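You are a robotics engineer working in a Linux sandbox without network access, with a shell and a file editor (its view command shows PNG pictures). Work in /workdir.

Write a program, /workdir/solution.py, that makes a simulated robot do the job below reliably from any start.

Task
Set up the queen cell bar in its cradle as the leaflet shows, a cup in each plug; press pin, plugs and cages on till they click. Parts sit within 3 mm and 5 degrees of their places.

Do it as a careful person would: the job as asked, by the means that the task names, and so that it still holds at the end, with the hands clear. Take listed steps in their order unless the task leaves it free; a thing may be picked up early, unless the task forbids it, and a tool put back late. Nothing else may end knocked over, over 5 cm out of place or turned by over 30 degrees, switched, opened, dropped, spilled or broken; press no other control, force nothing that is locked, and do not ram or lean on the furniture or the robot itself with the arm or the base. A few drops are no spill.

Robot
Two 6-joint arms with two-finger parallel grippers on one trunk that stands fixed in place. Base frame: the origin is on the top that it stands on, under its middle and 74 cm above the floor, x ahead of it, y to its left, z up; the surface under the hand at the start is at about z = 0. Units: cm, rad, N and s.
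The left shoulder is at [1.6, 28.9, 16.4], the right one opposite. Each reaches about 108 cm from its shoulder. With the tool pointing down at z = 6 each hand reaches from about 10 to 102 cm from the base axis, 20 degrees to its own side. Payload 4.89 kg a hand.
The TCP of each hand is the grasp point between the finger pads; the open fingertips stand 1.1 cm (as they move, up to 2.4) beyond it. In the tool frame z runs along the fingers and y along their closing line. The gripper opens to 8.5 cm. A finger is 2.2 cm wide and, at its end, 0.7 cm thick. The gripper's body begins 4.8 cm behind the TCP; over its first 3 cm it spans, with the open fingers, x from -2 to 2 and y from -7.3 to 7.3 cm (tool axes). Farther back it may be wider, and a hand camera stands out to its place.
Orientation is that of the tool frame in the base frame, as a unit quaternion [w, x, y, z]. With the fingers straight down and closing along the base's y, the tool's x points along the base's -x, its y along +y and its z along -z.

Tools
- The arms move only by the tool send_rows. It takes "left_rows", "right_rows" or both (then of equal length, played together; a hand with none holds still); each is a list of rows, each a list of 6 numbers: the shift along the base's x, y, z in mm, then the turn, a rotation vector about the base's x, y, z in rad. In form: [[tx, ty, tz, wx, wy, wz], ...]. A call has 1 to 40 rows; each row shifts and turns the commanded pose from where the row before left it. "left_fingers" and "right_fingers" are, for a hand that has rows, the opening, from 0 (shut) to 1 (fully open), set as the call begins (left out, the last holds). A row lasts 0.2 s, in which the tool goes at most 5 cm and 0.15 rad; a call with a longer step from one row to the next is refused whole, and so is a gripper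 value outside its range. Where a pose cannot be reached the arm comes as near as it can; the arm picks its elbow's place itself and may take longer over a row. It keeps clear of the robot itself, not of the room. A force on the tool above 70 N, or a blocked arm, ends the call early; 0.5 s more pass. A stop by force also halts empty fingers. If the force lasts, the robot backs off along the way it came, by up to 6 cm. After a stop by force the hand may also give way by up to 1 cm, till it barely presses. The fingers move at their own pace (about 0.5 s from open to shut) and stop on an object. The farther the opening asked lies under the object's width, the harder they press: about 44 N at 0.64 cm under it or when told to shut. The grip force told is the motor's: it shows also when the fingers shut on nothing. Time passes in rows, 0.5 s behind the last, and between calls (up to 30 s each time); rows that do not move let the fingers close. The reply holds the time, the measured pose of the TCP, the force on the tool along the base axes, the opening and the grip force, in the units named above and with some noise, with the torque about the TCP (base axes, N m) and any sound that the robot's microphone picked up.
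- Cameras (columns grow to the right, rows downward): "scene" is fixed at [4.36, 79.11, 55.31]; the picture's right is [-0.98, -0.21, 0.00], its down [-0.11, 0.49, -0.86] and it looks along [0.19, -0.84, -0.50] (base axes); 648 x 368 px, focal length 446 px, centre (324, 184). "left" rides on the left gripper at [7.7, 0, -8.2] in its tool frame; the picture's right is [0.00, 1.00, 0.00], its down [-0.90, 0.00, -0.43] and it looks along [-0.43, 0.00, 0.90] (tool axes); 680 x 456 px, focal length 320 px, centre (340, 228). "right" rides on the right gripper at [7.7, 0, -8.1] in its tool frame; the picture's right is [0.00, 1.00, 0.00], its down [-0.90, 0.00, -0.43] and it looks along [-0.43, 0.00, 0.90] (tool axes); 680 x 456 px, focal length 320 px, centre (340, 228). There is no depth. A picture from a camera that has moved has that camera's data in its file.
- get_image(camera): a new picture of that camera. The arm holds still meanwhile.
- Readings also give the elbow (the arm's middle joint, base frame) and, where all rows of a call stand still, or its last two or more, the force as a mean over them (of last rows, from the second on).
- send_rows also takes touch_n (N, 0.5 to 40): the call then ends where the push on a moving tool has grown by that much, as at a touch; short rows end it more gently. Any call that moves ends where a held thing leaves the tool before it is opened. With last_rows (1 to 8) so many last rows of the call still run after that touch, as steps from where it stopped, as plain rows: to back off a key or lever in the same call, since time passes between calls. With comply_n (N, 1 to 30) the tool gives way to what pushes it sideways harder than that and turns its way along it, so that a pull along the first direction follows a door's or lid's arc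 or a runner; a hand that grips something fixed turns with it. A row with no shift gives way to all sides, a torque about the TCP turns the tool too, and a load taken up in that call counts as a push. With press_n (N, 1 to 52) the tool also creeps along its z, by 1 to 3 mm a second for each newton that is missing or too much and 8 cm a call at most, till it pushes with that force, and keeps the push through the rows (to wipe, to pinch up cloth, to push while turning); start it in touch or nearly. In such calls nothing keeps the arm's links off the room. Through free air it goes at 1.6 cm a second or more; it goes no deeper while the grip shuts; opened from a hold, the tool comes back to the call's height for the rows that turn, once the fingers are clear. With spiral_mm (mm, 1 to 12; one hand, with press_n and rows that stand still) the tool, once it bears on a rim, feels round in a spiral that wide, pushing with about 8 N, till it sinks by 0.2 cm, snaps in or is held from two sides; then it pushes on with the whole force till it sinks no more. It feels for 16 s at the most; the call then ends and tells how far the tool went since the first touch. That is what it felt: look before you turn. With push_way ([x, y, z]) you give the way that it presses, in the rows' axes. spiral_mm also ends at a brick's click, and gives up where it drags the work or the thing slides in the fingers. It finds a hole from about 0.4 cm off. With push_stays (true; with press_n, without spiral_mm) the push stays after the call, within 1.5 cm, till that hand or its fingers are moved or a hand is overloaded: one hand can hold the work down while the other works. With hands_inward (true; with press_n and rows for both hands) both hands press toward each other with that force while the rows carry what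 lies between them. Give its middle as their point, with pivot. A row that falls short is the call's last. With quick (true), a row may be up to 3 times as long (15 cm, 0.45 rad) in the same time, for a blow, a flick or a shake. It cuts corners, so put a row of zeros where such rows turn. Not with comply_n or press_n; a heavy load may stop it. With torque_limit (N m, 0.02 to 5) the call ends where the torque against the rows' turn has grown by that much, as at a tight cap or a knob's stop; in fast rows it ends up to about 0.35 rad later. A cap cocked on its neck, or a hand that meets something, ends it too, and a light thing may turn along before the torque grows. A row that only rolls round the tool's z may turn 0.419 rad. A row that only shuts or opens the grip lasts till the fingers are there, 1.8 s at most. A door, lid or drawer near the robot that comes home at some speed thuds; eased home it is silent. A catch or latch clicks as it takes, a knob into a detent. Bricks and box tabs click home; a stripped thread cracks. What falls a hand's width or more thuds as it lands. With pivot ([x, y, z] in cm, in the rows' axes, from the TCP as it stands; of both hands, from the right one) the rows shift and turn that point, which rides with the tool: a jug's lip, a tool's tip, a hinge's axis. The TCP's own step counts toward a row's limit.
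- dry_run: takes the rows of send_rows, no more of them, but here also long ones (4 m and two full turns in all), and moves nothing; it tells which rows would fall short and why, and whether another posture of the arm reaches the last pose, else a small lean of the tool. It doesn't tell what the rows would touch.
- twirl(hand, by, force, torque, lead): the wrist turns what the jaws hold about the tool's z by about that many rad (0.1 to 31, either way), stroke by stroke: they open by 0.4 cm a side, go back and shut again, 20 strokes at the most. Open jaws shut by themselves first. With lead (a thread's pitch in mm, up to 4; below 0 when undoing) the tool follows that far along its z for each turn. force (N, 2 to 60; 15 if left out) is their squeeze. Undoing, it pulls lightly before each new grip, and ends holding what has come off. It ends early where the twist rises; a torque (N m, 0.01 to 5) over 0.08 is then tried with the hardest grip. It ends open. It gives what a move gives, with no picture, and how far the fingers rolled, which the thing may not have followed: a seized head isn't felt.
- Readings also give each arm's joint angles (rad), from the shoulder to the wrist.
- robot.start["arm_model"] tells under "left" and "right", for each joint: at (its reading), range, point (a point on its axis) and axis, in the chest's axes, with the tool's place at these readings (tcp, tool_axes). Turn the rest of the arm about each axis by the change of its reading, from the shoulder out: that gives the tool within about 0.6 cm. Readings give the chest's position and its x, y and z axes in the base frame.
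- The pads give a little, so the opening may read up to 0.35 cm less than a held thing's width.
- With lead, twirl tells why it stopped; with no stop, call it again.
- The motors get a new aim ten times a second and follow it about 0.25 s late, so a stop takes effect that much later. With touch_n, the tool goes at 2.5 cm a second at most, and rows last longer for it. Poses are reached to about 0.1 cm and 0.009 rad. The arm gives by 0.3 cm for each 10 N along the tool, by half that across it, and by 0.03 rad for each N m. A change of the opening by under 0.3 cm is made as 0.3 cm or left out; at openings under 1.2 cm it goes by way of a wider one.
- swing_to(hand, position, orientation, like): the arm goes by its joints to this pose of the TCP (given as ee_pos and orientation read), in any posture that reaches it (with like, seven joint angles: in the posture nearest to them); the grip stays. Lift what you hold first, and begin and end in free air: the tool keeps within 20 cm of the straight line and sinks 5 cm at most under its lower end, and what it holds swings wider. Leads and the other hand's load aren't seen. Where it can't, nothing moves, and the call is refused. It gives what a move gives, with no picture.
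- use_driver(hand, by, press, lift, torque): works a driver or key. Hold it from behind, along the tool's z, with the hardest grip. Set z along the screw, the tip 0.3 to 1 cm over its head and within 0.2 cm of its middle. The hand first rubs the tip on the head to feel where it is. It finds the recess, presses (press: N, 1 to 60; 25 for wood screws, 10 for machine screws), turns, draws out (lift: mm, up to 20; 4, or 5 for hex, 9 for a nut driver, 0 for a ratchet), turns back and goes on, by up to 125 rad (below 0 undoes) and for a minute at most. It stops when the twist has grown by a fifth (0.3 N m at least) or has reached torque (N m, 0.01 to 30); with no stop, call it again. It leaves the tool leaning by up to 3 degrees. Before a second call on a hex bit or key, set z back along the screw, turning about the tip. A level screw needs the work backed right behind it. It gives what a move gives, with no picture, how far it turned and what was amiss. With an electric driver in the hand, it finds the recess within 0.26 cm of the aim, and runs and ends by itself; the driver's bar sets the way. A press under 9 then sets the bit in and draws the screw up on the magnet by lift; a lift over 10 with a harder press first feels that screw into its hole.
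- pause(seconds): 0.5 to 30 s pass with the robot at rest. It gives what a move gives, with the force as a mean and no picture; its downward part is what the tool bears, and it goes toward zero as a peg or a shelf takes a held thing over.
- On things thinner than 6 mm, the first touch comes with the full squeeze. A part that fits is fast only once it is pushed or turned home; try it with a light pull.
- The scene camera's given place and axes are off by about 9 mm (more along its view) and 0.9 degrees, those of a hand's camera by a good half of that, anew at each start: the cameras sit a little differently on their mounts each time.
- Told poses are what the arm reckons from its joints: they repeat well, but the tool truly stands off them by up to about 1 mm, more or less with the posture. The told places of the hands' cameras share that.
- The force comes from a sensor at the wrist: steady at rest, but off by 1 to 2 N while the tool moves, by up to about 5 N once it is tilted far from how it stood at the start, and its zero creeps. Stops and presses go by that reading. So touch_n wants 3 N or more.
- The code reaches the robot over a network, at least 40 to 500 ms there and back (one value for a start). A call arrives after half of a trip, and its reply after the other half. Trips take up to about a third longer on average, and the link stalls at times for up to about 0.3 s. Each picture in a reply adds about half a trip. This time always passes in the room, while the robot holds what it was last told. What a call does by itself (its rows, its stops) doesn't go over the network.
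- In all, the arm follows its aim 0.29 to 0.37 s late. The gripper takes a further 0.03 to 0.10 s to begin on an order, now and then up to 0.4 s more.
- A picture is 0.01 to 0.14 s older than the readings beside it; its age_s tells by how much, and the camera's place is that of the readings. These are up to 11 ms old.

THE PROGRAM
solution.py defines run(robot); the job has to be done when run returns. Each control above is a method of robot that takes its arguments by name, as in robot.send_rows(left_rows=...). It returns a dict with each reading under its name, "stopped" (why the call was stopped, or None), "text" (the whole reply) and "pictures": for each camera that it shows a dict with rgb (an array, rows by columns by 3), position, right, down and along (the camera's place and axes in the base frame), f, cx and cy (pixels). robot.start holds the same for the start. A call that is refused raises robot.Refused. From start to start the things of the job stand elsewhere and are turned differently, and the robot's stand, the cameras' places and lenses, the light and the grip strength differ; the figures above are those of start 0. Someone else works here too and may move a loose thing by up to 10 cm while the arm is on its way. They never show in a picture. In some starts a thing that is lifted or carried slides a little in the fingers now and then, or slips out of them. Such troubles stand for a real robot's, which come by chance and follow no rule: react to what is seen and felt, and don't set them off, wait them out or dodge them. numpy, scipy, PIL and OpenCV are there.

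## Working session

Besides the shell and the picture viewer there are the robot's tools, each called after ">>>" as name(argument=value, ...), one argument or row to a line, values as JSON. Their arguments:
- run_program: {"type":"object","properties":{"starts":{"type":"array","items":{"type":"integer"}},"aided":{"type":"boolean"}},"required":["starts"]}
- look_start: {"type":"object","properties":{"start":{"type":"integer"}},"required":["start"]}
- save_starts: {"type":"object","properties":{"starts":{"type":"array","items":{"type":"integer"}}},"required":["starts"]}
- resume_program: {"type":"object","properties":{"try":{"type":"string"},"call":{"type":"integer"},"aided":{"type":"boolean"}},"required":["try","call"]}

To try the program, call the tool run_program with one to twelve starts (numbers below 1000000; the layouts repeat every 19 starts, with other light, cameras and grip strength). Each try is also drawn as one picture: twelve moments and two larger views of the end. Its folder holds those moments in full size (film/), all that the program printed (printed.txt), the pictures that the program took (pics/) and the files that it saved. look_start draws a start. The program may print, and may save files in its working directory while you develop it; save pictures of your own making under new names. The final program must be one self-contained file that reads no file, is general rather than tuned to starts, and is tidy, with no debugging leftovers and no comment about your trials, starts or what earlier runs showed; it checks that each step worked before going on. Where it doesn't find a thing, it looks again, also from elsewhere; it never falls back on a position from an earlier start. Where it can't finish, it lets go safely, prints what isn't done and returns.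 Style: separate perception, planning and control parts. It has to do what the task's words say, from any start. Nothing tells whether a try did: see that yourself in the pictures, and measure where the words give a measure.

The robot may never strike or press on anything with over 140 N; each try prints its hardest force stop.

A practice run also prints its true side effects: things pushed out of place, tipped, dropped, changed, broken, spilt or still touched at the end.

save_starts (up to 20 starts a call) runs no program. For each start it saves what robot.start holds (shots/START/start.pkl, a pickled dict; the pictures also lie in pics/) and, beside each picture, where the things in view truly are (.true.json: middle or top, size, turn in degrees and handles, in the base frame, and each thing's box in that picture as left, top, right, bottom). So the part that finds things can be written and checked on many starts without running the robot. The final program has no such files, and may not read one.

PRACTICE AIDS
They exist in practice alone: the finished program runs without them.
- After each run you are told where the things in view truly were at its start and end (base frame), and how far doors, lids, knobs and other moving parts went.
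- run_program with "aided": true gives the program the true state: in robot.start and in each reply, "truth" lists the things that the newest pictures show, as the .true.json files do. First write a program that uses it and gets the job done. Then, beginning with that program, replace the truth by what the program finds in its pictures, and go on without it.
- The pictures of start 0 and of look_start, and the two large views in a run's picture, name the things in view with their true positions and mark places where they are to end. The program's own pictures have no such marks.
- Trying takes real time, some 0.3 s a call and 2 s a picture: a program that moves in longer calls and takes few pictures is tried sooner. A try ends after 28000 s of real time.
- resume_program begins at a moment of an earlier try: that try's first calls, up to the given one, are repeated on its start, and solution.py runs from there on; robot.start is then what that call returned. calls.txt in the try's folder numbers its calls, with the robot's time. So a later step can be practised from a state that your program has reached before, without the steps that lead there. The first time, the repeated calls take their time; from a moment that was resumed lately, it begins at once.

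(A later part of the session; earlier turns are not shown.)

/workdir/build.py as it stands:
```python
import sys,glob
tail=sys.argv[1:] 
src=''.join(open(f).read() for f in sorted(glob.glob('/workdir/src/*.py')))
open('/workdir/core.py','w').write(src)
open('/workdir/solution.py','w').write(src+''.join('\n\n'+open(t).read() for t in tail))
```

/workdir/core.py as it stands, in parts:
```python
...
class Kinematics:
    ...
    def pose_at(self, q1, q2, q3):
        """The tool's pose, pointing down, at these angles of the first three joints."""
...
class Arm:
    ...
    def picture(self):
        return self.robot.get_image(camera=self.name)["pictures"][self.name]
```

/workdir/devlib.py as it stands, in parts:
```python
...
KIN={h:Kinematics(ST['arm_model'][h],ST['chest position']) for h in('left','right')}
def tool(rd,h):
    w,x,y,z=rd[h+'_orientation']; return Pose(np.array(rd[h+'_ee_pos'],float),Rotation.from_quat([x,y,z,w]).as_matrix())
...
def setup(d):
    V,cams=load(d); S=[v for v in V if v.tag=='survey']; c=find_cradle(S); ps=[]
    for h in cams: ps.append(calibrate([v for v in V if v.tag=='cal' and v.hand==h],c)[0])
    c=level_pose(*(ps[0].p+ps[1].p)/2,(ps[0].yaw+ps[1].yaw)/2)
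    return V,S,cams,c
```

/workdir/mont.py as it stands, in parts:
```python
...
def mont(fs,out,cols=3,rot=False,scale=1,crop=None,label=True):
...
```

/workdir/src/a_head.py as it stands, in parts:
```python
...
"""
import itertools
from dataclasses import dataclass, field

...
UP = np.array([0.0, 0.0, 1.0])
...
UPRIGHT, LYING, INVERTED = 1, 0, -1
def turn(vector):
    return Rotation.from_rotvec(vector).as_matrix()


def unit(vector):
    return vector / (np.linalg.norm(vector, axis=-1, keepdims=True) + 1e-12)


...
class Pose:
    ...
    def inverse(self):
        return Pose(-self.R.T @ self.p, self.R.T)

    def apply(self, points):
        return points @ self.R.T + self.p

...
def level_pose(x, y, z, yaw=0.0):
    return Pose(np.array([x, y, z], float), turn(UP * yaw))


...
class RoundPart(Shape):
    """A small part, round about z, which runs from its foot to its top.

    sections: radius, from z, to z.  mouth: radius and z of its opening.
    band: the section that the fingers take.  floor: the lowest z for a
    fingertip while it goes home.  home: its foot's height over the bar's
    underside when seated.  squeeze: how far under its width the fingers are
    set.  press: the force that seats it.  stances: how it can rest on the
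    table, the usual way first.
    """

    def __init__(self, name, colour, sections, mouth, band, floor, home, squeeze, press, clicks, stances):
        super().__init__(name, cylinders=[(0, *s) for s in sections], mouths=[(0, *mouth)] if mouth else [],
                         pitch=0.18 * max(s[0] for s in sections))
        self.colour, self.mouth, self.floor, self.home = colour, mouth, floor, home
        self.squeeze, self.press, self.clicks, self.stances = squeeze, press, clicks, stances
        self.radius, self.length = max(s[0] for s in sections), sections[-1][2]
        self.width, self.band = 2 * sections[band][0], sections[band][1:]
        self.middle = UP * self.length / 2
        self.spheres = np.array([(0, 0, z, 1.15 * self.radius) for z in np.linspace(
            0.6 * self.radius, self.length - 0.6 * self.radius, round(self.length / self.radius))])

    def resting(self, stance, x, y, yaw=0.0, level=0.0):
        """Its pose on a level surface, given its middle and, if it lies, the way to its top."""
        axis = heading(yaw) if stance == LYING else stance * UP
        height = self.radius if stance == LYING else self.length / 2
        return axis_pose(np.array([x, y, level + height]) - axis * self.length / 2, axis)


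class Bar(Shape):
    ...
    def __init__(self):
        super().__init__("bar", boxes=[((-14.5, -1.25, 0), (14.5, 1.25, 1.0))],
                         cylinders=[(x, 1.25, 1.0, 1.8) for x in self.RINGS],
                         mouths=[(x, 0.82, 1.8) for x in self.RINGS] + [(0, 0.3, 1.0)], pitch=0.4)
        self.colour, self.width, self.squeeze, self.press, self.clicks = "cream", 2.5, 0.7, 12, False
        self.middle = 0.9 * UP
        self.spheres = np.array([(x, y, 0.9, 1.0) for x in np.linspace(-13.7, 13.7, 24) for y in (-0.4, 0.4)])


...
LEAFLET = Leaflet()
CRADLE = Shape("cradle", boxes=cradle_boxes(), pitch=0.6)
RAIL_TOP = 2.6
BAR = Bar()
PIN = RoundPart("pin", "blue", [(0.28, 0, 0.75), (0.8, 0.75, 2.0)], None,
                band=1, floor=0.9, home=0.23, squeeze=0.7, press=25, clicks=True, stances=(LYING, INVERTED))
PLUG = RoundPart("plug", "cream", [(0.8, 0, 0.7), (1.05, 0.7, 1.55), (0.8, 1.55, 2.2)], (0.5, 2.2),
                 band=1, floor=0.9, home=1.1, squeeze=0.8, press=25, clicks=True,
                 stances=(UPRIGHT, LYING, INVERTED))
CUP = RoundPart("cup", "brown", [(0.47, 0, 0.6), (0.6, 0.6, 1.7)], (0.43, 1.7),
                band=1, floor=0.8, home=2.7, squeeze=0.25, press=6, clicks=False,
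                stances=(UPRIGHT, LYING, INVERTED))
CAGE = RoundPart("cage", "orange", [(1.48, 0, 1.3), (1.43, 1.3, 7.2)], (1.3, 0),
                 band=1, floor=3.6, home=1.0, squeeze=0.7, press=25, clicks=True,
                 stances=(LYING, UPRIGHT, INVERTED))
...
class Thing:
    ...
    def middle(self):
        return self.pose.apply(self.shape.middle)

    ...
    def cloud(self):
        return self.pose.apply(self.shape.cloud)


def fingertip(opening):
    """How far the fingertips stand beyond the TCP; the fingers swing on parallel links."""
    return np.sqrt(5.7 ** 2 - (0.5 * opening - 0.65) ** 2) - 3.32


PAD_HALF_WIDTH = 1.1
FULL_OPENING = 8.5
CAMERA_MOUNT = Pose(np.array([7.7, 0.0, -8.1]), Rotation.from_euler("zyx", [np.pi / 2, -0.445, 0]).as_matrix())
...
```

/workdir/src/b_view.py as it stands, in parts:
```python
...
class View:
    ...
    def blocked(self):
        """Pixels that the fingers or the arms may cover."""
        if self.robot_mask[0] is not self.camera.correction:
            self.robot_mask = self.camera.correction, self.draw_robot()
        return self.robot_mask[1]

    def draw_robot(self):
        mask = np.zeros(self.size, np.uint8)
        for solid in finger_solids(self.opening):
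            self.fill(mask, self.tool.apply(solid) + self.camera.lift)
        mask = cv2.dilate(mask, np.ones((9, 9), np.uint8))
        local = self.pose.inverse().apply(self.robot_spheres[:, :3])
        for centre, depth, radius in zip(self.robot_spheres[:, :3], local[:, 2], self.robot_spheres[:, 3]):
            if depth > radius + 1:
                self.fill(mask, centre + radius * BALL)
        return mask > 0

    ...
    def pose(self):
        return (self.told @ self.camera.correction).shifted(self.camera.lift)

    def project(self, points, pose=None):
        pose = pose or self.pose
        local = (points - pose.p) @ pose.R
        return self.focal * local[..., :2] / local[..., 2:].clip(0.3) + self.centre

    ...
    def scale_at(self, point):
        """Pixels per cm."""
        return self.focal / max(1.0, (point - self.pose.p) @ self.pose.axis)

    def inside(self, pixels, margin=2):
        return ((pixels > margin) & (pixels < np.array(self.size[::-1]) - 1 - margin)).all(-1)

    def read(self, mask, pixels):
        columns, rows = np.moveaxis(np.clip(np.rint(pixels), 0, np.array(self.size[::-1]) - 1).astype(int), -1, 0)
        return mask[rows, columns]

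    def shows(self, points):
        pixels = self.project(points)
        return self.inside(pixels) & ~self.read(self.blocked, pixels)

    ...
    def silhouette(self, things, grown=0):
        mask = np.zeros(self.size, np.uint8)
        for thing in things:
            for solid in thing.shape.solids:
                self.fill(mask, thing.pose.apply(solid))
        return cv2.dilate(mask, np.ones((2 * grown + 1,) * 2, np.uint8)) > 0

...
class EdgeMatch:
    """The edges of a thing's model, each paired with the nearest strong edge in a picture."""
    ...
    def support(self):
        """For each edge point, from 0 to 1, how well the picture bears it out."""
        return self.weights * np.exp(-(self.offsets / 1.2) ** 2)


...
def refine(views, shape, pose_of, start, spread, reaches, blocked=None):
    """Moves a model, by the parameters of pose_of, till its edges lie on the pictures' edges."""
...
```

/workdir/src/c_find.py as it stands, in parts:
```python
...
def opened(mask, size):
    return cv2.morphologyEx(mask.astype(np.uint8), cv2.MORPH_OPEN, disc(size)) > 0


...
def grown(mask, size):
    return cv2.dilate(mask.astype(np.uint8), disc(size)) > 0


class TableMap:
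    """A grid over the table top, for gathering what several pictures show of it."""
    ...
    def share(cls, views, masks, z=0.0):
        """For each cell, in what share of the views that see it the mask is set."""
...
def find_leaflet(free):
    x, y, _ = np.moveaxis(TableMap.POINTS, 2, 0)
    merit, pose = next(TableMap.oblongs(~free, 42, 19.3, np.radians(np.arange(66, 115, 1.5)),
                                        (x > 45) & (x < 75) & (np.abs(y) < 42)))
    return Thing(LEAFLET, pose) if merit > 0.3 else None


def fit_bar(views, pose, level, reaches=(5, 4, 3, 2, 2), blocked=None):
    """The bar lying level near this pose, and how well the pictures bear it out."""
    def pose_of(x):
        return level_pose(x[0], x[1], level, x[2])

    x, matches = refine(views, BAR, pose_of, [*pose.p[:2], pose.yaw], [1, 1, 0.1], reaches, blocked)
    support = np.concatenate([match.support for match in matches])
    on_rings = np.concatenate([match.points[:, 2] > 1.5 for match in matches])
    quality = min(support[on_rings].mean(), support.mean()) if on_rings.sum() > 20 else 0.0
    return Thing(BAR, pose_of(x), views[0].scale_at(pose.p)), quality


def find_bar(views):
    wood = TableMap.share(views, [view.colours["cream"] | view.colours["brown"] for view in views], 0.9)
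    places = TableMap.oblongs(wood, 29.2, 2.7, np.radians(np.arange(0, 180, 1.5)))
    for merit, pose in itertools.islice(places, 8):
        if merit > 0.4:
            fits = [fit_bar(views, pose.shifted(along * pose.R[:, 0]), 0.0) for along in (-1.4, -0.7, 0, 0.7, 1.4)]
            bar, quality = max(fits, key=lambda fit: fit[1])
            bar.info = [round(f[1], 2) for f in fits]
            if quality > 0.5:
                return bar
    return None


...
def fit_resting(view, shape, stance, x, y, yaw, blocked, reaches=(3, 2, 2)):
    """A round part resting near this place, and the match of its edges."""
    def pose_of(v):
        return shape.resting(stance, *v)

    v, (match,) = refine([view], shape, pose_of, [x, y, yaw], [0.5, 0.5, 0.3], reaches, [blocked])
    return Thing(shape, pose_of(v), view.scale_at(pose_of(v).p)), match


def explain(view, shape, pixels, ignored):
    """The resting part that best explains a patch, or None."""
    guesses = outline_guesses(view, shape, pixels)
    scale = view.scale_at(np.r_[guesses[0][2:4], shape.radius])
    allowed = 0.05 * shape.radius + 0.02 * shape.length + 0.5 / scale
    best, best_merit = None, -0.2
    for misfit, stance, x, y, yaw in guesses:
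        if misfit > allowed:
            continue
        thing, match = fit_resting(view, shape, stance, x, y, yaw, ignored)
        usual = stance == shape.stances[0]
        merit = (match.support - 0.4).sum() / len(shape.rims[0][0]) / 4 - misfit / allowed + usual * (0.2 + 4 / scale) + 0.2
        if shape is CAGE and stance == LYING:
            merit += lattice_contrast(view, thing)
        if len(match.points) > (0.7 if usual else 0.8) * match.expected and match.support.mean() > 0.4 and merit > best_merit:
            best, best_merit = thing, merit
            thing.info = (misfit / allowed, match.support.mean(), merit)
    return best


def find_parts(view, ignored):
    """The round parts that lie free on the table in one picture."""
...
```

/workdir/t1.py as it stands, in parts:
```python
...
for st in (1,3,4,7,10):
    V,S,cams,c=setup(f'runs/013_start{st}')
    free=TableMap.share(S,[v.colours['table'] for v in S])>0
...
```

View /workdir/v/m.jpg

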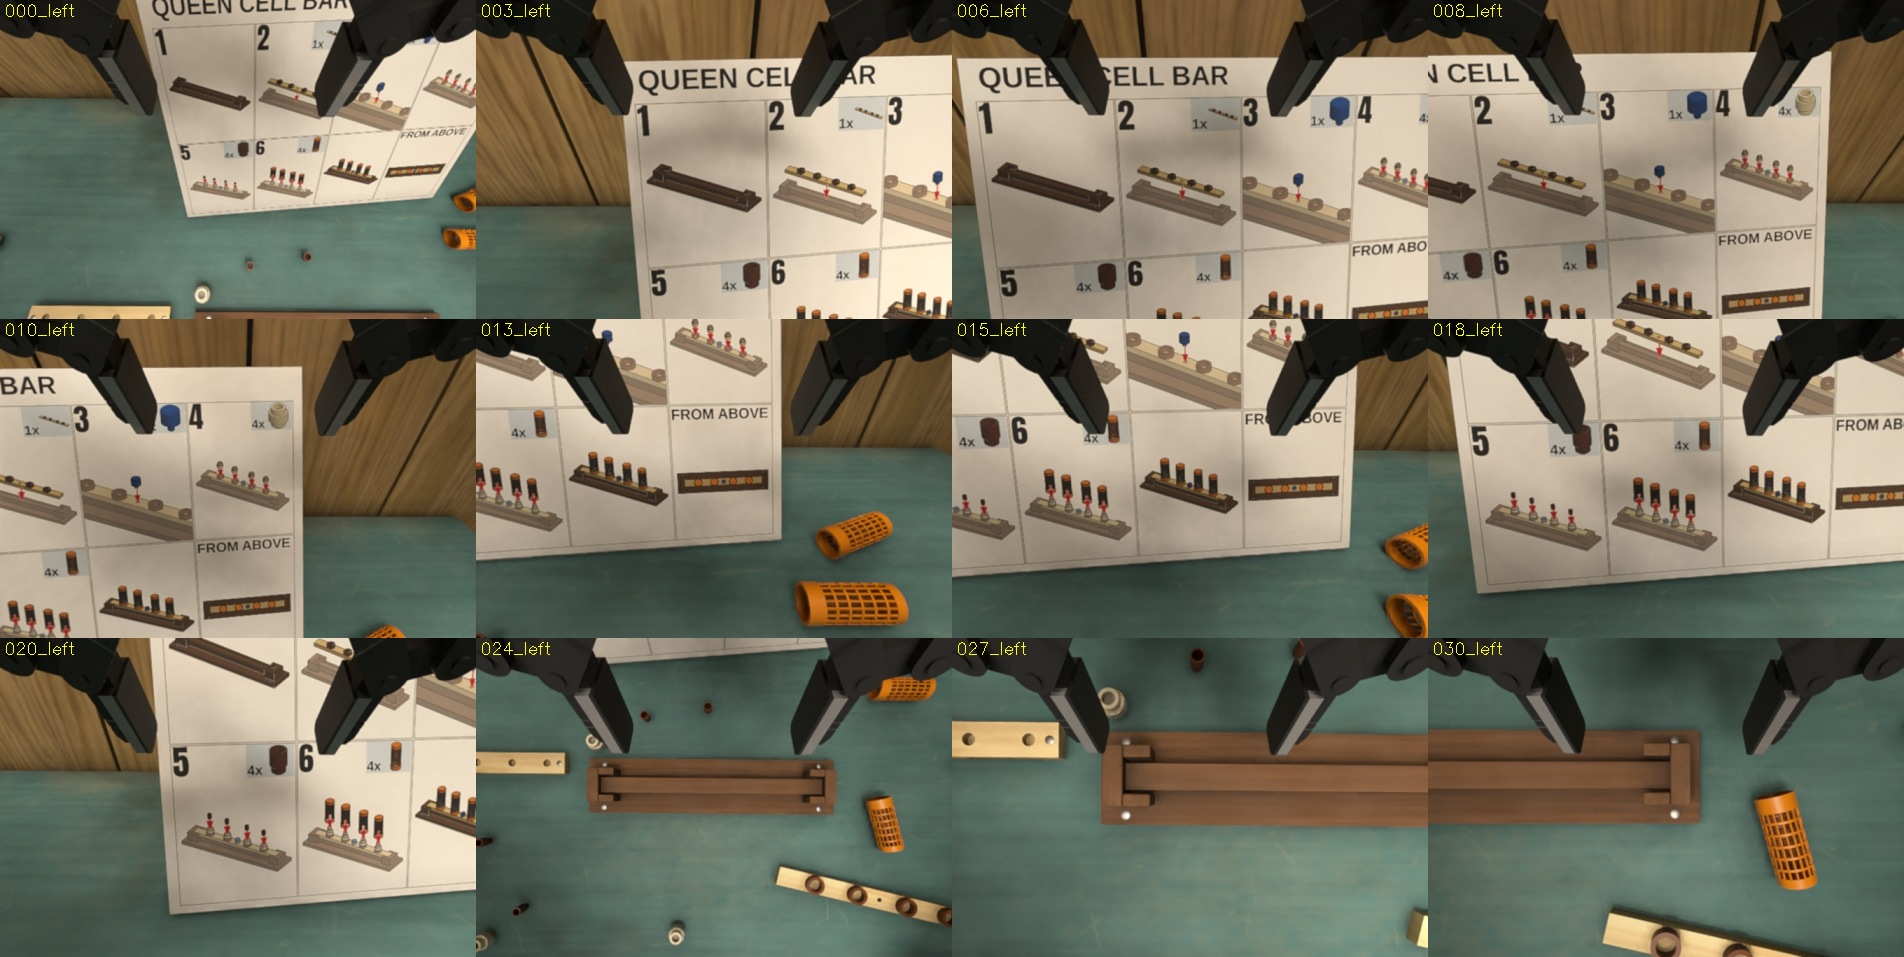

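```bash
cd /workdir && df -h . | tail -1 && python - <<'E'
import re
def sub(f,a,b,n=1):
    s=open(f).read(); assert a in s,(f,a); open(f,'w').write(s.replace(a,b) if n==0 else s.replace(a,b,n))
sub('src/b_view.py','self.tool.apply(solid) + self.camera.lift','self.tool.apply(solid)')
sub('src/c_find.py','            bar.info = [round(f[1], 2) for f in fits]\n','')
sub('src/c_find.py','            thing.info = (misfit / allowed, match.support.mean(), merit)\n','')
sub('src/c_find.py','view.scale_at(pose_of(v).p)), match','view.detail_at(pose_of(v).p)), match')
sub('src/c_find.py','views[0].scale_at(pose.p)), quality','views[0].detail_at(pose.p)), quality')
sub('src/b_view.py','    def inside(self','''    def detail_at(self, point):
        """Pixels per cm of table top, foreshortening included."""
        return self.scale_at(point) * unit(self.pose.p - point)[2]

    def inside(self''')
sub('src/a_head.py','import itertools\nfrom dataclasses import dataclass, field','import functools\nimport itertools\nfrom dataclasses import dataclass')
sub('src/a_head.py','''    underside when seated.  squeeze''','''    underside when seated.  hover: how far over that it is clear of all.
    squeeze''')
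sub('src/a_head.py','''    squeeze: how far under its width the fingers are
    set.  press: the force that seats it.  stances: how it can rest on the
    table, the usual way first.''','''    squeeze: how far under its width the fingers are set.  press: the force
    that seats it.  stances: how it can rest on the table, the usual way first.''')
sub('src/a_head.py','band, floor, home, squeeze, press, clicks, stances):','band, floor, home, hover, squeeze, press, clicks, stances):')
sub('src/a_head.py','self.colour, self.mouth, self.floor, self.home = colour, mouth, floor, home','self.colour, self.floor, self.home, self.hover = colour, floor, home, hover')
sub('src/a_head.py','home=0.23, squeeze','home=0.23, hover=3.5, squeeze')
sub('src/a_head.py','press=25, clicks=True, stances=(LYING, INVERTED))','press=25, clicks=True,\n                stances=(LYING, INVERTED))')
sub('src/a_head.py','home=1.1, squeeze','home=1.1, hover=3.0, squeeze')
sub('src/a_head.py','home=2.7, squeeze','home=2.7, hover=3.0, squeeze')
sub('src/a_head.py','home=1.0, squeeze','home=1.0, hover=5.5, squeeze')
sub('src/a_head.py','''        self.middle = 0.9 * UP
        self.spheres = np.array([(x, y, 0.9, 1.0) for x in np.linspace(-13.7, 13.7, 24) for y in (-0.4, 0.4)])
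''','''        self.floor, self.home, self.hover, self.stances = 0.15, 0.0, 3.0, (UPRIGHT,)
        self.middle = 0.9 * UP
        self.spheres = np.array([(x, y, 0.9, 1.0) for x in np.linspace(-13.7, 13.7, 24) for y in (-0.4, 0.4)])

    @staticmethod
    def resting(stance, x, y, yaw=0.0):
        return level_pose(x, y, 0, yaw)
''')
sub('src/a_head.py','''        return self.pose.apply(self.shape.cloud)
''','''        return self.pose.apply(self.shape.cloud)

    @property
    def spheres(self):
        return np.column_stack([self.pose.apply(self.shape.spheres[:, :3]), self.shape.spheres[:, 3]])

    def overlaps(self, other):
        a, b = self.spheres[:, None], other.spheres
        return (np.linalg.norm(a[..., :3] - b[:, :3], axis=2) < 0.65 * (a[..., 3] + b[:, 3])).any()
''')
E
cat > src/c_world.py <<'E'


LOCKED = 1e-4


@dataclass(eq=False)
class Sighting:
    """A thing fitted to a picture: how far it moved from the guess, and how well its edges agree."""

    thing: Thing
    offset: np.ndarray
    support: float
    shown: float


def locate(view, thing, frame, spread, starts, blocked):
    """Fits a thing that may have shifted along, and turned about, the axes of a frame.

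    spread tells how freely it moves in each of the six ways; the search begins at the best of the starts.
    """
    local = frame.inverse() @ thing.pose

    def pose_of(x):
        return frame @ Pose(x[:3], turn(x[3:])) @ local

    def promise(x):
        match = EdgeMatch(view, Thing(thing.shape, pose_of(x)), 4, blocked)
        return (match.weights * np.exp(-(match.offsets / 3) ** 2)).sum() / (len(match.points) + 10)

    def merit(sighting):
        return sighting.support - 0.04 * np.linalg.norm(sighting.offset * (1, 1, 1, 2, 2, 2))

    sightings = []
    for start in [np.zeros(6)] + sorted(np.array(starts, float), key=promise)[-5:]:
        x, (match,) = refine([view], thing.shape, pose_of, start, spread, (4, 3, 2, 2), [blocked])
        fitted = Thing(thing.shape, pose_of(x), view.detail_at(thing.middle))
        sightings.append(Sighting(fitted, x, match.support.sum() / (len(match.points) + 5),
                                  len(match.points) / match.expected))
    return max(sightings, key=merit)


def offsets(x=(0,), y=(0,), z=(0,), roll=(0,), pitch=(0,), yaw=(0,)):
    return list(itertools.product(x, y, z, roll, pitch, yaw))


def locate_resting(view, thing, blocked):
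    """A thing that rests at about its known place."""
    steps = (-0.5, -0.25, 0, 0.25, 0.5)
    turns = LOCKED if thing.shape is not BAR and thing.stance != LYING else 0.2
    return locate(view, thing, level_pose(*thing.middle), [0.5, 0.5, LOCKED, LOCKED, LOCKED, turns],
                  offsets(x=steps, y=steps), blocked)


def locate_held(view, thing):
    """A thing between the pads: it can only have slid along them or turned about their closing line."""
    pads = view.tool @ level_pose(0, 0, fingertip(view.opening) - 0.6)
    steps = np.linspace(-1.2, 1.2, 9)
    pitches = (-0.06, 0, 0.06) if thing.shape is BAR else (-0.3, -0.15, 0, 0.15, 0.3)
    return locate(view, thing, pads, [0.1, 0.02, 0.1, 0.002, 0.05, 0.002],
                  offsets(x=steps, z=steps, pitch=pitches), view.draw_robot(0))


def locate_seated(view, thing, blocked):
    """A thing in its seat, or perched on it."""
    if thing.shape is BAR:
        spread, pitches = [0.05, 0.05, 0.1, 0.002, 0.02, 0.01], (-0.028, 0, 0.028)
    else:
        spread, pitches = [0.015, 0.015, 0.2, 0.01, 0.01, LOCKED], (0,)
    return locate(view, thing, thing.pose, spread, offsets(z=np.arange(0.2, 1.1, 0.2), pitch=pitches), blocked)


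class Bench:
    """What the pictures have shown of the table and the things on it."""

    LOW_CLUTTER, TALL_CLUTTER = 1.9, 27.0

    def __init__(self, cradle, leaflet):
        self.cradle = cradle
        self.fixed = [Thing(CRADLE, cradle)] + ([leaflet] if leaflet else [])
        self.loose, self.seated = [], []
        self.bare = np.zeros(TableMap.POINTS.shape[:2], bool)
        self.covered = self.bare.copy()

    def seats(self, shape):
        places = {BAR: [0], PIN: [0]}.get(shape, BAR.RINGS)
        return [self.cradle @ level_pose(x, 0, RAIL_TOP + shape.home) for x in places]

    def open_seats(self, shape):
        taken = [thing.pose.p for thing in self.seated if thing.shape is shape]
        return [seat for seat in self.seats(shape) if all(np.linalg.norm(seat.p - p) > 2 for p in taken)]

    def loose_ones(self, shape):
        return [thing for thing in self.loose if thing.shape is shape]

    def hidden(self, view, held=()):
        return view.blocked | view.silhouette([*self.fixed, *self.seated, *held], 2)

    def take_in(self, view, held=()):
        """Brings the loose things and the map of the table up to date with a picture."""
        hidden = self.hidden(view, held)
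        self.loose = [thing for thing in self.loose if not self.is_gone(view, thing, hidden)]
        for thing in find_parts(view, hidden):
            self.note(thing)
        pixels = view.project(TableMap.POINTS)
        shown = view.inside(pixels) & ~view.read(hidden, pixels)
        shown &= unit(view.pose.p - TableMap.POINTS)[..., 2] > 0.5
        table = view.read(opened(view.colours["table"], 3), pixels)
        self.bare |= shown & table
        self.covered |= shown & ~table & ~view.read(view.silhouette(self.loose, 3), pixels)

    @staticmethod
    def is_gone(view, thing, hidden):
        if view.detail_at(thing.middle) < 4.5 or view.shows(thing.cloud).mean() < 0.3:
            return False
        outline = view.silhouette([thing])
        place = outline & ~hidden
        return place.sum() > 0.5 * outline.sum() and opened(view.colours["table"], 3)[place].mean() > 0.7

    def note(self, thing):
        """Enters a sighting, unless a closer one of the same place stands."""
        rivals = [old for old in self.loose if old.overlaps(thing)]
        for old in rivals:
            has_moved = old.shape is thing.shape and np.linalg.norm(old.middle - thing.middle) > 0.8
            if old.detail > 1.3 * thing.detail and not has_moved:
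                return
        if thing.detail > 3.5:
            self.loose = [old for old in self.loose if old not in rivals] + [thing]
        if not rivals:
            for x, y, _, radius in thing.spheres:
                self.covered &= np.hypot(TableMap.POINTS[..., 0] - x, TableMap.POINTS[..., 1] - y) > radius + 0.8

    def table_cells(self):
        """The oblong of cells that the table fills."""
        rows, columns = (np.flatnonzero(self.bare.sum(axis) > 12) for axis in (1, 0))
        return np.s_[rows[0]:rows[-1] + 1, columns[0]:columns[-1] + 1]

    def clutter(self):
        """Points on whatever else stands on the table, and on the wall behind it; wide things count as tall."""
        cells = self.table_cells()
        points = TableMap.POINTS[cells]
        mask = cv2.morphologyEx((self.covered & ~self.bare)[cells].astype(np.uint8), cv2.MORPH_OPEN,
                                np.ones((2, 2), np.uint8), anchor=(0, 0)) > 0
        mask = (self.covered & ~self.bare)[cells] & grown(mask, 3)
        wide = opened(np.pad(mask, 1), 7 / TableMap.PITCH)[1:-1, 1:-1]
        layers = [points[mask] + z * UP for z in np.linspace(0.3, self.LOW_CLUTTER, 4)]
        layers += [points[::3, ::3][wide[::3, ::3]] + z * UP for z in np.linspace(3, self.TALL_CLUTTER, 17)]
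        layers += [points[-1, ::3] + z * UP for z in np.arange(0, 70, 1.5)]
        return np.vstack(layers)

    def obstacles(self, without=None):
        things = [thing for thing in self.fixed + self.seated + self.loose if thing is not without]
        return np.vstack([thing.cloud for thing in things] + [self.clutter()])
E
python - <<'E'
def sub(f,a,b,n=1):
    s=open(f).read(); assert a in s,(f,a); open(f,'w').write(s.replace(a,b) if n==0 else s.replace(a,b,n))
sub('/workdir/src/b_view.py','self.camera.correction, self.draw_robot()','self.camera.correction, self.draw_robot(4)')
sub('/workdir/src/b_view.py','def draw_robot(self):','def draw_robot(self, margin):')
sub('/workdir/src/b_view.py','np.ones((9, 9), np.uint8))','np.ones((2 * margin + 1,) * 2, np.uint8))')
E
python build.py; cat > t3.py <<'E'
from devlib import *
for h,k in KIN.items(): print(h,k.base,k.low,k.high,k.pose_at(1.0,-.3,1.1).p)
ims=[]
for st in (1,3,4,7,10):
    V,S,cams,c=setup(f'runs/013_start{st}')
    t=time.time()
    free=TableMap.share(S,[v.colours['table'] for v in S])>0
    b=Bench(c,find_leaflet(free)); b.note(find_bar(S))
    for v in V: b.take_in(v)
    print(st,time.time()-t,[(x.shape.name,*x.middle[:2].round(1),round(x.detail)) for x in b.loose].__len__())
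    t=time.time(); o=b.obstacles(); print(len(o),time.time()-t)
    im=np.zeros(b.bare.shape+(3,),np.uint8); im[b.bare]=(70,90,50); im[b.covered&~b.bare]=(60,60,60)
    def put(P,col):
        ij=np.rint((P[:,:2]-(-14,-76))/.4).astype(int).clip(0,np.array(b.bare.shape)-1); im[ij[:,0],ij[:,1]]=col
    cl=b.clutter(); put(cl,(0,255,255)); put(cl[cl[:,2]>5],(0,0,255))
    for x in b.fixed: put(x.cloud,(200,100,100))
    for x in b.loose: put(x.cloud,(255,255,255))
    ims.append(cv2.resize(im[::-1,::-1],None,fx=1.7,fy=1.7,interpolation=0))
    pickle.dump((b.cradle,[(x.shape.name if x.shape is not LEAFLET else 'leaflet',x.pose) for x in b.fixed+b.loose],b.bare,b.covered),open(f'v/bench{st}.pkl','wb'))
mont(ims,'v/m.jpg',3)
E
python t3.py
```

```text
/dev/vda        252G  1.9G   80G   3% /
left [ 6.01 41.99 16.41] [-2.907 -1.598  0.3   -1.092 -2.907 -2.994] [2.907 1.895 2.802 4.705 2.907 2.994] [ 8.553 13.229 60.137]
right [  6.01 -42.01  16.41] [-2.907 -1.598  0.3   -1.092 -2.907 -2.994] [2.907 1.895 2.802 4.705 2.907 2.994] [  8.553 -13.249  60.137]
1 3.792790174484253 14
74883 0.0038144588470458984
3 3.5959625244140625 14
52008 0.002715587615966797
4 3.1262941360473633 14
57522 0.0030012130737304688
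7 3.966546058654785 14
60069 0.003011465072631836
10 3.8158435821533203 14
52429 0.0027704238891601562
```

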